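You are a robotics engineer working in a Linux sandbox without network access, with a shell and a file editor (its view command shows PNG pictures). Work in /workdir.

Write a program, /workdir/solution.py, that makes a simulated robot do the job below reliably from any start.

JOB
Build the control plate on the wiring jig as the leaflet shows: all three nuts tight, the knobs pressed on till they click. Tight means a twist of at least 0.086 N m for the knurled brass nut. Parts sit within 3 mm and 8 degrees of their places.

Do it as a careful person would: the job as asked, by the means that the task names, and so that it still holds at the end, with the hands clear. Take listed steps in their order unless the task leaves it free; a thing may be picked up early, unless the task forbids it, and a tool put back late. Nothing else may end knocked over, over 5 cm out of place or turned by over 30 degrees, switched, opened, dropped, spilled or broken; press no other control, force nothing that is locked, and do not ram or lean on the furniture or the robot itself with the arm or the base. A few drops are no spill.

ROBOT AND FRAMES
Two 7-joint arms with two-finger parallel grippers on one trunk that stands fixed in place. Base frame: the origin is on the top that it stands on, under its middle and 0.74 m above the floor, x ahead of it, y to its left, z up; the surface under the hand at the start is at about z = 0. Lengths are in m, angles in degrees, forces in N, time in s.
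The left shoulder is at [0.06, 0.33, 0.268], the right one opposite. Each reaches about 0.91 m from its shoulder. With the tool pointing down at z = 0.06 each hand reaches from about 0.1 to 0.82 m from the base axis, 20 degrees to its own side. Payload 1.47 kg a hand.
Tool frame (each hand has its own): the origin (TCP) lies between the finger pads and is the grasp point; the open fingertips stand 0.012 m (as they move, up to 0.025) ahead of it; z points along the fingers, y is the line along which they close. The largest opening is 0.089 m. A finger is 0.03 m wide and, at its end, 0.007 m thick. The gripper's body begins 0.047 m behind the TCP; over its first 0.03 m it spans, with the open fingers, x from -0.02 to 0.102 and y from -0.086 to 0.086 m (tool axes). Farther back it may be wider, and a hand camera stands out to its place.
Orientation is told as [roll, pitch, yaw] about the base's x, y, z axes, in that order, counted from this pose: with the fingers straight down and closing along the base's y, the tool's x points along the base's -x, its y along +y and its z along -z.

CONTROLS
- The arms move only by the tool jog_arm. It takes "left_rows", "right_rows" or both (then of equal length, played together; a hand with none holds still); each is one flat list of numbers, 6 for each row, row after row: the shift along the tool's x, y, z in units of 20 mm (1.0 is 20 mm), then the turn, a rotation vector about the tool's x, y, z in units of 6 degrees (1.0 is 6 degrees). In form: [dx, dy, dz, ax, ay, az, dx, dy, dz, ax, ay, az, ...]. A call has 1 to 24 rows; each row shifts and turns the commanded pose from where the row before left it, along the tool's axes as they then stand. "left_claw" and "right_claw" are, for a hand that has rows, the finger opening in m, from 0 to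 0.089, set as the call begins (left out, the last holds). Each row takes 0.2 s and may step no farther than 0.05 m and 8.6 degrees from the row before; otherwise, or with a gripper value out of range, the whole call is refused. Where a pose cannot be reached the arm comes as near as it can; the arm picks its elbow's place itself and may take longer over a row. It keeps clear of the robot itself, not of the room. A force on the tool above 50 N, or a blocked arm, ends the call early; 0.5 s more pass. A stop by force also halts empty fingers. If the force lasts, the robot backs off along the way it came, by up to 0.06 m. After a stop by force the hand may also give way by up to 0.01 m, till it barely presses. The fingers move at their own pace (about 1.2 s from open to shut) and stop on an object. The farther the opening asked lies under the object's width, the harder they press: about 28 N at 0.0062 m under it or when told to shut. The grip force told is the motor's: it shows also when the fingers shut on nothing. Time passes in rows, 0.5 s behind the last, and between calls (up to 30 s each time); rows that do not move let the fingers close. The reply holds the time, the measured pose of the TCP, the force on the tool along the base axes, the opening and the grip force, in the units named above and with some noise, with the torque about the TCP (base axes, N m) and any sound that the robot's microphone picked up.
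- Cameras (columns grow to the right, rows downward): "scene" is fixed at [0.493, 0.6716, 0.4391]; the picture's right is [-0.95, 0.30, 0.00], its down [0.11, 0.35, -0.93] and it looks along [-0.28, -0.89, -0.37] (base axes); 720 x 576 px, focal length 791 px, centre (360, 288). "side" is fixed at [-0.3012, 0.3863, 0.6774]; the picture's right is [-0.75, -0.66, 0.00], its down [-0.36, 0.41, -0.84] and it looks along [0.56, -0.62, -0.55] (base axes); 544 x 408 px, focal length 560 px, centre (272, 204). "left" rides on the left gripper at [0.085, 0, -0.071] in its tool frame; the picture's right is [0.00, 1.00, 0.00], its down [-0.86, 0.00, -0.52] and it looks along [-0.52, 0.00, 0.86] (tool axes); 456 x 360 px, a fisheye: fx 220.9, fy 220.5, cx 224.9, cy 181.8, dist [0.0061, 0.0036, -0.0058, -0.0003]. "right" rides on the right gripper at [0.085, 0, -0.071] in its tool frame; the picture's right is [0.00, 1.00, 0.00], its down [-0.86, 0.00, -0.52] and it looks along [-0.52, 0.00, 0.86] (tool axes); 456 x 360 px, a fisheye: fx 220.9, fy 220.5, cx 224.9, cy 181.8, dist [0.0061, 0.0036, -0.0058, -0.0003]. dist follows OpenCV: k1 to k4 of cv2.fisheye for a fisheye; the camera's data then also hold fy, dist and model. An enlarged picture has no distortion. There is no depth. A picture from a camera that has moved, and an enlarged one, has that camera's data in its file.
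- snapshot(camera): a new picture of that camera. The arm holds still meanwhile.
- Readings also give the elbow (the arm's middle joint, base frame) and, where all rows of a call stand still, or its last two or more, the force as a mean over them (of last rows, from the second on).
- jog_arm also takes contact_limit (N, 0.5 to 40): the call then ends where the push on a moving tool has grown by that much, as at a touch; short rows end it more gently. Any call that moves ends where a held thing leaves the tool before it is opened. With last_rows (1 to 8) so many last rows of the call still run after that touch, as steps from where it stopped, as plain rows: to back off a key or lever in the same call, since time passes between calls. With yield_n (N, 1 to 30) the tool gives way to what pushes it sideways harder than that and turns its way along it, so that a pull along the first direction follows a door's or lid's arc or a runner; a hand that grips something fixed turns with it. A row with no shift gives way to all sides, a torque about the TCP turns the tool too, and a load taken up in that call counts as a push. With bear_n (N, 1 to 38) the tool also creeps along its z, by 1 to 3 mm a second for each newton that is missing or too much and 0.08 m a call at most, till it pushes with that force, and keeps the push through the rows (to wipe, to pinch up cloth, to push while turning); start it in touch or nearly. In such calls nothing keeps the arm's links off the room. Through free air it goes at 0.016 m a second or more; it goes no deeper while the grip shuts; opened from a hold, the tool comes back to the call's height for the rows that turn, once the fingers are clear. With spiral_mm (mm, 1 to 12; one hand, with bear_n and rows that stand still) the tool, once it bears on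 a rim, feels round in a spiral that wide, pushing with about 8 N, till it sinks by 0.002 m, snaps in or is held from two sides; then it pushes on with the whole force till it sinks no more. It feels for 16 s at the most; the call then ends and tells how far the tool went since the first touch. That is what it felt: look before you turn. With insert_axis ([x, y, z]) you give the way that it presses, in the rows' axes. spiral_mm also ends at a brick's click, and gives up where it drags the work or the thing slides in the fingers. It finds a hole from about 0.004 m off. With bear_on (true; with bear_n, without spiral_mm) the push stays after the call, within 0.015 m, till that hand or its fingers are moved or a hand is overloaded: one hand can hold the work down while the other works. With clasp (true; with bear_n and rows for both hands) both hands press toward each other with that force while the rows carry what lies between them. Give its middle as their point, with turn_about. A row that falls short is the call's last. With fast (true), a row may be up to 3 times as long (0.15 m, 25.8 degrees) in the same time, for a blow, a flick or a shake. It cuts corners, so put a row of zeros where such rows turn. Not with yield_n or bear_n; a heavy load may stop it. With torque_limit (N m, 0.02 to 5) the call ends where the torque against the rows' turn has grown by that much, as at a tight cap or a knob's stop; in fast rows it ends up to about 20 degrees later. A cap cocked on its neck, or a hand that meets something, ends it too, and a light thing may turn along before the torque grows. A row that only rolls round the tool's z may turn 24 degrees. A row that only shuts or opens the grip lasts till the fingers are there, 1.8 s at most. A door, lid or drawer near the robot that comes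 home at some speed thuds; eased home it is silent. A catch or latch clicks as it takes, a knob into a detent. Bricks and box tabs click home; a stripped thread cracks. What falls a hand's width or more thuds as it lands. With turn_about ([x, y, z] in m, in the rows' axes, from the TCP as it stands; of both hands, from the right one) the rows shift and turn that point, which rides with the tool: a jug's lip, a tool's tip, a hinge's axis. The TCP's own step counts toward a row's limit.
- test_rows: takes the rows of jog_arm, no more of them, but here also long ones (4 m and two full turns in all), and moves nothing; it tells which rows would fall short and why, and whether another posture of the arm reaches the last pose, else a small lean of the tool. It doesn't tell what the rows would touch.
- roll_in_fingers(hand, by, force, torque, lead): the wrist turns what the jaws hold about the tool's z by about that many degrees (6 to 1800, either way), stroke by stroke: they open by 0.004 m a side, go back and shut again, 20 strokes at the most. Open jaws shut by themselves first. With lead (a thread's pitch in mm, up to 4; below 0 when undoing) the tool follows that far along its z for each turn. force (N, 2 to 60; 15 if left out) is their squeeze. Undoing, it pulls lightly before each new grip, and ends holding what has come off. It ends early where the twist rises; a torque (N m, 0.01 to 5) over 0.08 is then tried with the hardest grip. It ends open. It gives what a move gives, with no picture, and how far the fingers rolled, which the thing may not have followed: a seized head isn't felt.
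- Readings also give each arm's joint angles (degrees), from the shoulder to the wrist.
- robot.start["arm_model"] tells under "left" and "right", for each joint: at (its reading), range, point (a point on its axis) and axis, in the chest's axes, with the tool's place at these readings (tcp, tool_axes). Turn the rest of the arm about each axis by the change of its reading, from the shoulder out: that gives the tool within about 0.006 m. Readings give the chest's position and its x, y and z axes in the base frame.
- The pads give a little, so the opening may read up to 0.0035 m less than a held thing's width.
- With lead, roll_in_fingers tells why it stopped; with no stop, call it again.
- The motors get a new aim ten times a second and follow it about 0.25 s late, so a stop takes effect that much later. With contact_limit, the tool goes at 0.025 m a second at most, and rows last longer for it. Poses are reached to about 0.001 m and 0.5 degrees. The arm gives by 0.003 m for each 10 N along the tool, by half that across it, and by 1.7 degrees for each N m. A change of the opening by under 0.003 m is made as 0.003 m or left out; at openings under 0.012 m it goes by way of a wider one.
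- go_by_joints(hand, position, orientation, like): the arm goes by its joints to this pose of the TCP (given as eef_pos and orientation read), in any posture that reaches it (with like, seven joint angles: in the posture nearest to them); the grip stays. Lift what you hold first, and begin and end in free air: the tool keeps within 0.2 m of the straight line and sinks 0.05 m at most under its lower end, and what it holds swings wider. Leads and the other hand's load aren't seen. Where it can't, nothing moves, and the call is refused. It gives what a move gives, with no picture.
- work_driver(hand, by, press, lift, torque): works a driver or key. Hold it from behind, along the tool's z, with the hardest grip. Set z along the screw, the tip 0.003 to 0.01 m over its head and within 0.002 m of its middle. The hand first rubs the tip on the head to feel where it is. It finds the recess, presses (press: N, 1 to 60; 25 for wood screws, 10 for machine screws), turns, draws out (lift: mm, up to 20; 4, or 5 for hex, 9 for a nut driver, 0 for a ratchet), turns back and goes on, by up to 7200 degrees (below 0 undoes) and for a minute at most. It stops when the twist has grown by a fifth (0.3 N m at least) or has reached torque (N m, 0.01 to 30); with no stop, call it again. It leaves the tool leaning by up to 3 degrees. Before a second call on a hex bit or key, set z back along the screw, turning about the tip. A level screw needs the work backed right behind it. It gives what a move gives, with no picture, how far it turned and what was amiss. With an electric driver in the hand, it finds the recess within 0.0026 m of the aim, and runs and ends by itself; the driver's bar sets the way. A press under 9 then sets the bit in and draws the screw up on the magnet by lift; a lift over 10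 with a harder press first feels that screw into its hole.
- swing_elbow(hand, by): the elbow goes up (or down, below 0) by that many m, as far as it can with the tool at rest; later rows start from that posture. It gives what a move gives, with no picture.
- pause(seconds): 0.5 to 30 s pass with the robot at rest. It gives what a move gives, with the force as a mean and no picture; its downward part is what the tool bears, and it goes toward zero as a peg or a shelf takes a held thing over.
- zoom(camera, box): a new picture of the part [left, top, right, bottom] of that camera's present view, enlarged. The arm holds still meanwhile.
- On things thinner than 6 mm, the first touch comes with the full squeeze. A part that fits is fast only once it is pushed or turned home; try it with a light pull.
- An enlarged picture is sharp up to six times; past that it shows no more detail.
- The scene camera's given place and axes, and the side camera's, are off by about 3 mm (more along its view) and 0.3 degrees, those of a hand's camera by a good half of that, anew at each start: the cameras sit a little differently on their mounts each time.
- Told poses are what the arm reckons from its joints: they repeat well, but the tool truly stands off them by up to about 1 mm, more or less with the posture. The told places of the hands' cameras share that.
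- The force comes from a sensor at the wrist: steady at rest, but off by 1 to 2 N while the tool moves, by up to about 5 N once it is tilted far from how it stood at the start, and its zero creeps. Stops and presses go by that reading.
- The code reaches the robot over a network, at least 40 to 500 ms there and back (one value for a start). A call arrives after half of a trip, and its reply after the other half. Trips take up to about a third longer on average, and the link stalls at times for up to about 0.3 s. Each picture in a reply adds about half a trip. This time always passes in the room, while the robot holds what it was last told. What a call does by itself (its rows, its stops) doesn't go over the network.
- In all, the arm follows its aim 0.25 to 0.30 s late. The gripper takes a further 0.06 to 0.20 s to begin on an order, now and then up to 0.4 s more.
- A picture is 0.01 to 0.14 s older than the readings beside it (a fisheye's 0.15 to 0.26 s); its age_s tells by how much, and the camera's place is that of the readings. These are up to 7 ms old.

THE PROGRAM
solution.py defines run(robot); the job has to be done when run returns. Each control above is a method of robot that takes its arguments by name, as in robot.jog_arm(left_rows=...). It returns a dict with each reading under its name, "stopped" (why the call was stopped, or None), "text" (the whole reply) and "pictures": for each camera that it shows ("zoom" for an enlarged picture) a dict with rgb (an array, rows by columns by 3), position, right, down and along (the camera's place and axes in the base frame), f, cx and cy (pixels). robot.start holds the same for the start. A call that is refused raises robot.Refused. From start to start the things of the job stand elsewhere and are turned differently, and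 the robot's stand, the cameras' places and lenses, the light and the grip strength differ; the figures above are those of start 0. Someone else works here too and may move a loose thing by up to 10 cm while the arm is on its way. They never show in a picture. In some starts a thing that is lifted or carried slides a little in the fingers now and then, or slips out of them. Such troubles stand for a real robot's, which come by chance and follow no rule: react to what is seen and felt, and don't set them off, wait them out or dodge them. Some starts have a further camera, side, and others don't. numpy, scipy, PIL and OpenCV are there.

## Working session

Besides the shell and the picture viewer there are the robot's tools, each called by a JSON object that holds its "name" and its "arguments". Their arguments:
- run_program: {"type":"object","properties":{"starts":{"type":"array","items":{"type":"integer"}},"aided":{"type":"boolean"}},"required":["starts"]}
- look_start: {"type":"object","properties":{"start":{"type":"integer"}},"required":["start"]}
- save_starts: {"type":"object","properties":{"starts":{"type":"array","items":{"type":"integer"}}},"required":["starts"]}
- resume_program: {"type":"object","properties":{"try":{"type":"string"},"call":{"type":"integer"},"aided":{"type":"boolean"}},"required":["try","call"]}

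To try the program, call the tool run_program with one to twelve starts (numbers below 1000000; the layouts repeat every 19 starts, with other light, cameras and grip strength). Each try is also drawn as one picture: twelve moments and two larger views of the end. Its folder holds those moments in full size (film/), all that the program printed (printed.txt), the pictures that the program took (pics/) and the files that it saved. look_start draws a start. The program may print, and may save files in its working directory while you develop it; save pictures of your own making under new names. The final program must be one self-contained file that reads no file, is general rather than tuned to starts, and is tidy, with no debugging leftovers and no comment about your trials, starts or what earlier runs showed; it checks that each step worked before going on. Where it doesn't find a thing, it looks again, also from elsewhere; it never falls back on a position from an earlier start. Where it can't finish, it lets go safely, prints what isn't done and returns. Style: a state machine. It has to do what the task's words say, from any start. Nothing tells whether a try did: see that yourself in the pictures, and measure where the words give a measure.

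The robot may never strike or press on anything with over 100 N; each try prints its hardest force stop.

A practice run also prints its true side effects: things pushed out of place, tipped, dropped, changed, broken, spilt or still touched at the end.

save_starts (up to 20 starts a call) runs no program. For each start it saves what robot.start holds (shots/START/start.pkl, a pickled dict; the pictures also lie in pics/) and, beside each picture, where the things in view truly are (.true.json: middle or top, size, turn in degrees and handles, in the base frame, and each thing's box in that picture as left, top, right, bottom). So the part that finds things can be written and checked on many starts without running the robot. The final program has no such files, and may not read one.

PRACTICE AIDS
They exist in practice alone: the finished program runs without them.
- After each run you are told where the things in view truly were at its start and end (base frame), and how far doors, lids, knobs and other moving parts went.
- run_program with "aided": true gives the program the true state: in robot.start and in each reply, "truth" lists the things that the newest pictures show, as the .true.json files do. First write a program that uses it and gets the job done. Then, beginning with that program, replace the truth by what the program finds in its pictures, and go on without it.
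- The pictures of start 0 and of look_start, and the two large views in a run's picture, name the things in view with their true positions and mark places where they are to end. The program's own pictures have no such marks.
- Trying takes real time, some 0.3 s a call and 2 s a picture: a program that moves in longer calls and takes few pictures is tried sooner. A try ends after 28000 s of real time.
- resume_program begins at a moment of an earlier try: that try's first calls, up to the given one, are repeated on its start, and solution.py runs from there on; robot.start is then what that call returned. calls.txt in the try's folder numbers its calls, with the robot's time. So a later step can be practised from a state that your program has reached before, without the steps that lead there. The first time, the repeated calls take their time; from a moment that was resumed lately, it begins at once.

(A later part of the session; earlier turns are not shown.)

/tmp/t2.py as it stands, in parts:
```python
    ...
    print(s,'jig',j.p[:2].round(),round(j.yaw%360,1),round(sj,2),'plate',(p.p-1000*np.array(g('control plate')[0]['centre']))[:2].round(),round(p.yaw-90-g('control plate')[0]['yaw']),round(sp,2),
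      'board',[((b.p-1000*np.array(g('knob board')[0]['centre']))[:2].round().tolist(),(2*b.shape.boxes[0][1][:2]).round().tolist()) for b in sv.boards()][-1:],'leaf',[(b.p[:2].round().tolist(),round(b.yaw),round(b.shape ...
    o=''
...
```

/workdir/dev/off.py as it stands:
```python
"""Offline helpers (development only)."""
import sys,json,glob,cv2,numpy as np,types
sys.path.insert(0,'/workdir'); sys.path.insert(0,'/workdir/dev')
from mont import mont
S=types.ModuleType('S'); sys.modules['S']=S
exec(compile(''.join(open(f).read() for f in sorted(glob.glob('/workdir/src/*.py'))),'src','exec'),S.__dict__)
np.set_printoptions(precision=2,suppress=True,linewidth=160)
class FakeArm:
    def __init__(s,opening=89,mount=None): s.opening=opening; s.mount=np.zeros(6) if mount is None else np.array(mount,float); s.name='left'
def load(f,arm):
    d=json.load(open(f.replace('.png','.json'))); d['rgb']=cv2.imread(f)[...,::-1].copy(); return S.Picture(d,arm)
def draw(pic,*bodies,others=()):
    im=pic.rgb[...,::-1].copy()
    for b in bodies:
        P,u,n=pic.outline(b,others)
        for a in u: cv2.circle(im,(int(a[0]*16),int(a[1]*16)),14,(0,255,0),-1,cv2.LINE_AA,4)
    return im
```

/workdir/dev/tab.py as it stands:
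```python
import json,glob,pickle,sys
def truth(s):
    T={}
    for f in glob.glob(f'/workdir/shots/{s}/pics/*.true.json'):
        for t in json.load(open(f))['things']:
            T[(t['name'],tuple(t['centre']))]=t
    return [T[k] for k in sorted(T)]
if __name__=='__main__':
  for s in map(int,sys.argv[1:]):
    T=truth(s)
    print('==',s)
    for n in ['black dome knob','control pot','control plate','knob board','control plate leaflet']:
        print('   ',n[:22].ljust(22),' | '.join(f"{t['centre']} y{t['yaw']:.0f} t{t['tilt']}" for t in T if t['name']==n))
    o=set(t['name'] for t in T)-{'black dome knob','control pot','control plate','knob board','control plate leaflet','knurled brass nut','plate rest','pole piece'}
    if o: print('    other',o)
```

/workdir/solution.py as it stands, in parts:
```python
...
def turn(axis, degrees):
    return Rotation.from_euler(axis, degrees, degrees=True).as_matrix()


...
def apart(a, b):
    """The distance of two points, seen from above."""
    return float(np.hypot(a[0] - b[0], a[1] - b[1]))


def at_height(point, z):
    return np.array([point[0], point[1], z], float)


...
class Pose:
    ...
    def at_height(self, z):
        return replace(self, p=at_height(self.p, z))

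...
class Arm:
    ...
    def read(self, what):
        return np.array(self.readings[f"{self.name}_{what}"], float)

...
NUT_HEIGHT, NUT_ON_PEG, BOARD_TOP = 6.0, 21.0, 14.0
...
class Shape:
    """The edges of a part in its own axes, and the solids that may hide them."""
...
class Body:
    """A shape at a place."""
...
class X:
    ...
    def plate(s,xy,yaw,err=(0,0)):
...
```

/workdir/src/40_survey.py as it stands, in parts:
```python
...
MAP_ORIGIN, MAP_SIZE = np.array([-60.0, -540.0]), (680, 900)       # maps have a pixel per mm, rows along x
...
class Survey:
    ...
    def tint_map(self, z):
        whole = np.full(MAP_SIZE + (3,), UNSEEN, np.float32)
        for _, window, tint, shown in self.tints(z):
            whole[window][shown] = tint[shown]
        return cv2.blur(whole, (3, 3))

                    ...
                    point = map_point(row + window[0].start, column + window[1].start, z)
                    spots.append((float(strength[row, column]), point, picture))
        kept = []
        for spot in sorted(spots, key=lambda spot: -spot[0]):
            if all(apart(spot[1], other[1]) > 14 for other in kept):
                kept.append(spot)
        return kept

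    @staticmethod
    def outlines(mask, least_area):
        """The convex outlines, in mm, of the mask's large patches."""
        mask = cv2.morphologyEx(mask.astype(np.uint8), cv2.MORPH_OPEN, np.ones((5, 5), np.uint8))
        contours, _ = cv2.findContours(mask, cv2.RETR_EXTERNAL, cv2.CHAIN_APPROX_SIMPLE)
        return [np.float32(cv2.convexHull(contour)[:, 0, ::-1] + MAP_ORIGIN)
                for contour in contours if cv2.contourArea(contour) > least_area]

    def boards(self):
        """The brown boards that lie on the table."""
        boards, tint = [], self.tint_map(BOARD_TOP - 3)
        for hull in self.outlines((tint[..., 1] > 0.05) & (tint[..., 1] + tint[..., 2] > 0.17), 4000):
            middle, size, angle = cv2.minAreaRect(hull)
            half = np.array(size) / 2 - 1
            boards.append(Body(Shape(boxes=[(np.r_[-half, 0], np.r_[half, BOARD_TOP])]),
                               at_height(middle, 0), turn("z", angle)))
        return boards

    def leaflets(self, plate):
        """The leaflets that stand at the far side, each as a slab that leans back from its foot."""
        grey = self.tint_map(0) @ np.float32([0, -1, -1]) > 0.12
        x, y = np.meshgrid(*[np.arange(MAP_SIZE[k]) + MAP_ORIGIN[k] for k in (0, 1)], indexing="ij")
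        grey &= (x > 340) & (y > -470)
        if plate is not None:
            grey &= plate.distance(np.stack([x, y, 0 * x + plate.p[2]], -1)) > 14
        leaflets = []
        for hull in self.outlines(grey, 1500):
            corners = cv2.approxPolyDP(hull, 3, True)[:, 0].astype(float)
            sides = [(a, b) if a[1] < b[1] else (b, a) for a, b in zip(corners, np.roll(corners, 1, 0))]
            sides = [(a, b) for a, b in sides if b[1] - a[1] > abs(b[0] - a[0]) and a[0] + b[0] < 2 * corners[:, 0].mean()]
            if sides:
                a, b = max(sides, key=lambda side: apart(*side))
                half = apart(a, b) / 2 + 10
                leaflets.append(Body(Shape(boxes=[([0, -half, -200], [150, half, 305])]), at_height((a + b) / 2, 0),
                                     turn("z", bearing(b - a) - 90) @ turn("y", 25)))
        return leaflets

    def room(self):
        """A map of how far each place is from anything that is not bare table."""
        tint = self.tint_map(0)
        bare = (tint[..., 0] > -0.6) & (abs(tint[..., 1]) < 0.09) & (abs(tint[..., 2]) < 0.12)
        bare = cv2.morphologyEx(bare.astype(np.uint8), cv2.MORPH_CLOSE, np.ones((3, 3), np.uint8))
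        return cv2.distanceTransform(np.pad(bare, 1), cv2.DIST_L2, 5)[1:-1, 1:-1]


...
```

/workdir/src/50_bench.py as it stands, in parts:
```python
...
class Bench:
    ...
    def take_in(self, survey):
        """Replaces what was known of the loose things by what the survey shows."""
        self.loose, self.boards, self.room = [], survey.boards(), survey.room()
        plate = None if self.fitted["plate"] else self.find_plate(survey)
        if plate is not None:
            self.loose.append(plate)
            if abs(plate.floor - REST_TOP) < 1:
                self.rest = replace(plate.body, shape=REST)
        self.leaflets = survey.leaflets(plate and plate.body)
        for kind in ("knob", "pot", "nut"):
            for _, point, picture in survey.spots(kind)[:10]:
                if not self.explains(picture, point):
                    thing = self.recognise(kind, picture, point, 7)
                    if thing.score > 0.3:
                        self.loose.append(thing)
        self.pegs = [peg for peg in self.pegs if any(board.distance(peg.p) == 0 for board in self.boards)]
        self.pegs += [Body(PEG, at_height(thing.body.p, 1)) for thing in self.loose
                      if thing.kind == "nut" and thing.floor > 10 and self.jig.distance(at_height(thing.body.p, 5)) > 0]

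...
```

View /workdir/view/m1.png

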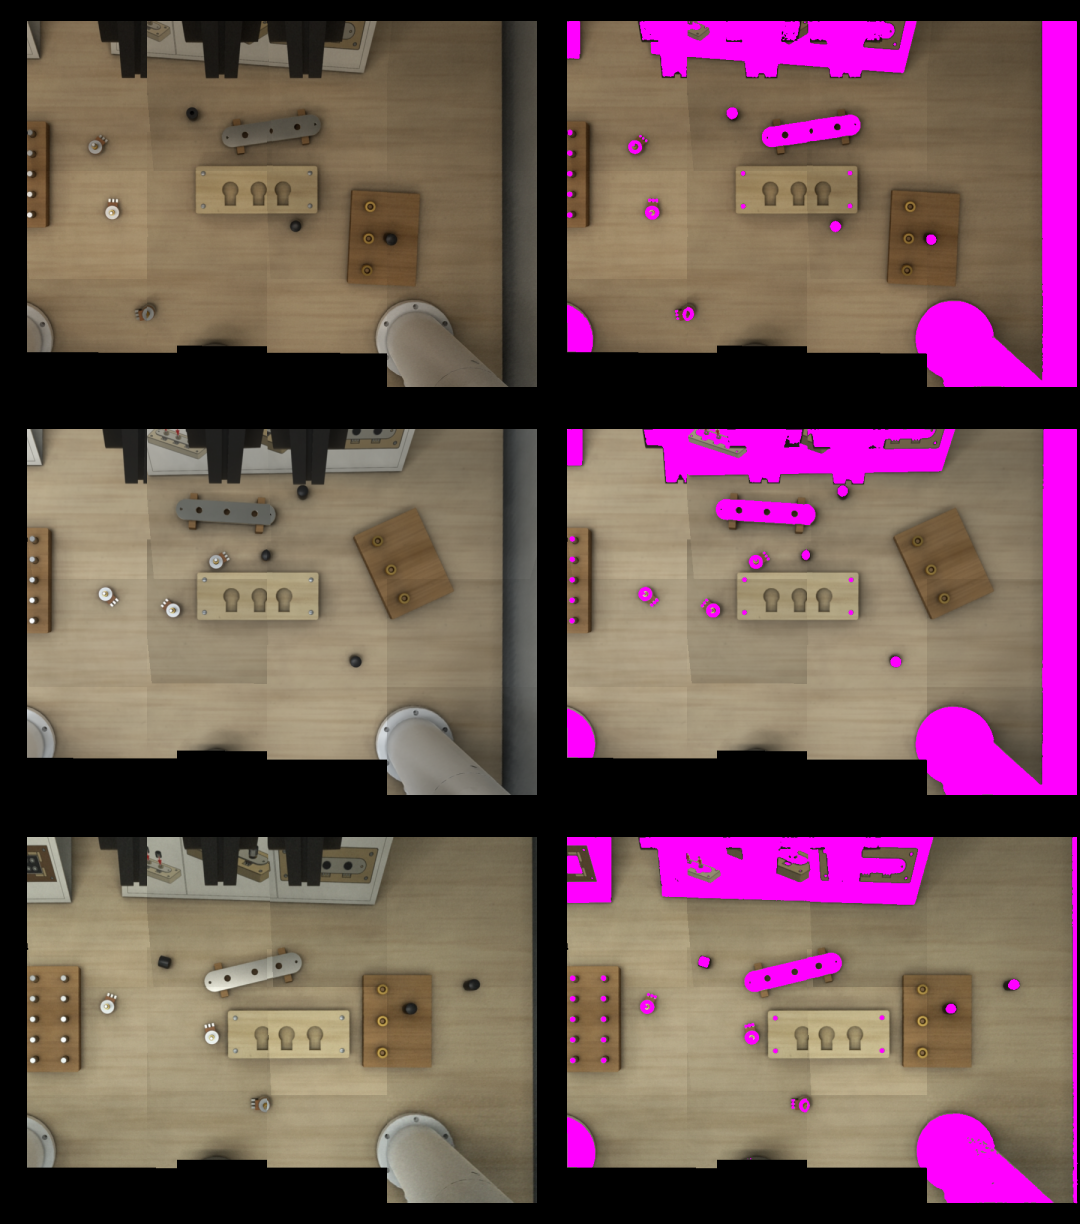

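```bash
cd /workdir; python3 - <<'EOF'
import re
p='src/40_survey.py'; s=open(p).read()
a=s.index('    @staticmethod\n    def outlines'); b=s.index('    def room(self)')
new='''    @staticmethod
    def blobs(mask, least_area):
        """The points, in mm, of each large patch of the mask."""
        mask = cv2.morphologyEx(mask.astype(np.uint8), cv2.MORPH_OPEN, np.ones((4, 4), np.uint8))
        count, labels, sizes, _ = cv2.connectedComponentsWithStats(mask)
        return [np.float32(np.argwhere(labels == k) + MAP_ORIGIN)
                for k in range(1, count) if sizes[k, cv2.CC_STAT_AREA] > least_area]

    def boards(self):
        """The brown boards that lie on the table."""
        boards, tint = [], self.tint_map(BOARD_TOP - 3)
        for points in self.blobs((tint[..., 1] > 0.05) & (tint[..., 1] + tint[..., 2] > 0.17), 3500):
            middle, size, angle = cv2.minAreaRect(points)
            half = np.array(size) / 2 - 1
            boards.append(Body(Shape(boxes=[(np.r_[-half, 0], np.r_[half, BOARD_TOP])]),
                               at_height(middle, 0), turn("z", angle)))
        return boards

    def leaflets(self):
        """The leaflets that stand at the far side, each as a slab that leans back from its foot."""
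        tint = self.tint_map(0)
        paper = (tint[..., 1] + tint[..., 2] < -0.12) & (tint[..., 0] > -0.8)
        paper[:, :int(-470 - MAP_ORIGIN[1])] = False
        leaflets = []
        for points in self.blobs(paper, 800):
            if points[:, 0].max() < 560 or np.ptp(points[:, 1]) < 25:
                continue
            front = points[np.unique(points[:, 1], return_index=True)[1]].astype(float)
            apart_by = len(front) // 3
            slope = np.median((front[apart_by:, 0] - front[:-apart_by, 0]) / apart_by)
            off = front[:, 0] - slope * front[:, 1]
            foot = front[abs(off - np.median(off)) < 3]
            if len(foot) > 10:
                half = apart(foot[0], foot[-1]) / 2 + 10
                leaflets.append(Body(Shape(boxes=[([0, -half, -200], [150, half, 305])]),
                                     at_height((foot[0] + foot[-1]) / 2, 0),
                                     turn("z", -np.degrees(np.arctan(slope))) @ turn("y", 25)))
        return leaflets

'''
s=s[:a]+new+s[b:]
open(p,'w').write(s)
p='src/50_bench.py'; s=open(p).read()
s=s.replace("self.leaflets = survey.leaflets(plate and plate.body)","self.leaflets = survey.leaflets()")
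open(p,'w').write(s)
EOF
sed -i 's/sv.leaflets(p)/sv.leaflets()/' /tmp/t2.py; python3 /tmp/t2.py | grep jig | sed 's/.*leaf/leaf/'; cat runs/017_start0/calls.txt | tail -30 | cut -c1-220; grep -rh "roll_in" exp/*.py | head; cat solution.py | tail -30
```

```text
leaf [([502.0, -211.0], -4, 45), ([512.0, -79.0], -4, 52), ([522.0, 68.0], -4, 58)] [0.61, -0.045]
leaf [([492.0, -58.0], -1, 220), ([527.0, 303.0], 0, 22), ([542.0, -214.0], 2, 45)] [0.583, -0.059]
leaf [([493.0, -188.0], -4, 74), ([514.0, 69.0], -6, 56), ([545.0, -200.0], -3, 38)] [0.596, -0.051]
leaf [([493.0, -90.0], 2, 221), ([542.0, 74.0], -15, 47), ([548.0, -226.0], 2, 64)] [0.584, -0.088]
leaf [([510.0, 64.0], 0, 61), ([512.0, -84.0], 1, 53), ([515.0, -246.0], 1, 74), ([526.0, 303.0], 0, 22), ([572.0, -255.0], 2, 47)] [0.606, -0.095]
leaf [([491.0, 66.0], 2, 54), ([503.0, -240.0], 2, 83), ([525.0, 254.0], 0, 71), ([556.0, -246.0], 2, 56)] [0.591, -0.099]
leaf [([482.0, -54.0], -2, 221), ([477.0, 279.0], 1, 46)] [0.571, -0.058]
leaf [([449.0, -22.0], 1, 222)] [0.542, -0.022]
leaf [([428.0, -85.0], 2, 221)] [0.521, -0.08]
leaf [([452.0, -39.0], 1, 221), ([480.0, 279.0], 0, 46), ([535.0, -42.0], 2, 16)] [0.541, -0.038]
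129 195.8 s jog_arm
130 247.7 s roll_in_fingers
131 247.8 s zoom
132 308.4 s roll_in_fingers
133 308.5 s zoom
134 314.1 s jog_arm
135 315.8 s jog_arm
136 316.8 s jog_arm
137 317.9 s jog_arm
138 319.0 s jog_arm
139 320.1 s jog_arm
140 321.2 s jog_arm
141 340.1 s roll_in_fingers
142 344.2 s jog_arm
143 345.3 s jog_arm
144 359.5 s roll_in_fingers
145 359.7 s zoom
146 359.9 s zoom
147 372.4 s roll_in_fingers
148 372.5 s zoom
149 385.6 s roll_in_fingers
150 385.7 s zoom
151 398.2 s roll_in_fingers
152 398.4 s zoom
153 407.4 s roll_in_fingers
154 407.5 s zoom
155 415.9 s roll_in_fingers
156 416.0 s zoom
157 430.3 s roll_in_fingers
158 430.4 s zoom
        r=L.call('roll_in_fingers',hand='left',by=90,force=15,torque=T,lead=0.8); L.resync(); x.st(f'roll{T}')
        L=s.L; t=s.jig.point([0,PITCH*k,-8.7]); L.move(Pose(at_height(t,100),Y),Pose(at_height(t,80),Y))
        b=s.out(h); v=L.look([b.p+[a,c,z] for a in(-14,14) for c in(-14,14) for z in(-35,8)]); b=fit([v],b,[2,.5,.5,1,3,0],axes=L.R); h=s.held(b); print('inhand',h.p,s.tilt(b),v.support(b))
        STEM=Shape([ring(4.5,BUSHING_TOP,count=16),ring(2.3,SHAFT_TOP,count=12),ring(5,16,count=16)],[(4.5,16,BUSHING_TOP),(3.0,BUSHING_TOP,SHAFT_TOP-.6)])
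        q=fit([v],Body(STEM,t),[1,1,.1,0,0,0],others=[b]); print('stem',q.p,v.support(q,[b]))
        po=Pose.placing(h.p,at_height(q.p,48)+[*err,0],Y); L.settle(po); L.feel(-8*UP); L.settle(po.shifted(-9.5*UP)); print('miss',L.p-po.p); L.feel(-8*UP); s.st('down'); print('bottom z',s.out(h).p[2]); return h
    def knob_pick(s,xy,Y=90):
        L=s.L; L.move(L.pose.at_height(100),Pose(at_height(xy,100),Y),Pose(at_height(xy,70),Y),opening=30)
        c=Body(KNOB,at_height(xy,0)); v=L.look_at(c.p+8*UP,24); c,sc=v.search([c],8,.5); c=fit([v],c,[2,2,.3,0,0,0],reach=1); print('knob',c.p,sc,v.support(c))
        L.settle(Pose(at_height(c.p,TIP+21),Y)); L.feel(-16*UP); s.st('at'); L.grip(8); s.st('grip'); h=s.held(c); print('held',h.p)
        L.move(L.pose.at_height(110)); s.st('lift'); return h
    def knob_place(s,h,k,err=(0,0),Y=90):
        L=s.L; t=s.jig.point([0,PITCH*k,-8.7]); L.move(Pose(at_height(t,110),Y),Pose(at_height(t,96),Y))
        b=s.out(h); v=L.look([b.p+[a,c,z] for a in(-14,14) for c in(-14,14) for z in(-38,18)]); b=fit([v],b,[2,.5,.5,1,3,0],axes=L.R); h=s.held(b); print('inhand',h.p,s.tilt(b),v.support(b))
        STEM=Shape([ring(7.9,22.6),ring(4.77,22.6),ring(2.3,SHAFT_TOP,count=12)],[(7.9,16.6,22.6),(3.0,BUSHING_TOP,SHAFT_TOP-.6)])
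        q,sc=v.search([Body(STEM,t)],5,.5,others=[b]); q=fit([v],q,[1,1,.1,0,0,0],others=[b]); print('stem',q.p,v.support(q,[b]))
        po=Pose.placing(h.p,at_height(q.p,49)+[*err,0],Y); L.settle(po); print('miss',L.p-po.p); L.feel(-14*UP); s.st('down'); print('bottom z',s.out(h).p[2]); return h
def run(robot):
    x=X(robot); L=x.L; x.park(x.R)
    one=robot.start['left_eef_pos'][0]>0.5
    K=[(428,36),(246,-135)] if one else [(306,-69),(271,-245)]
    for c in K:
        c=at_height(c,9)
        for yaw,tilt in ((120,28),(30,0),(210,0)):
            po=Pose(c,yaw,tilt); po=Pose.placing(CAMERA_PLACE,c-190*po.R@CAMERA_AXES[2],yaw,tilt)
            L.move(po,opening=28); L.look_at(c,20)
    if one:
        sc=robot.start['pictures']['scene']
        for yaw in (bearing(sc['along'])+90,bearing(sc['along'])+180):
            L.move(Pose(np.array([300,-50,60.]),yaw),opening=28); q=(L.p+[0,0,110])/1000-sc['position']; z=q@sc['along']; u=np.array([sc['cx']+sc['f']*q@sc['right']/z,sc['cy']+sc['f']*q@sc['down']/z]); r=0.17*sc['f']/z
            robot.zoom(camera='scene',box=[u[0]-r,max(u[1]-r,0),u[0]+r,u[1]+r]); print(L.p.tolist(),yaw)
```

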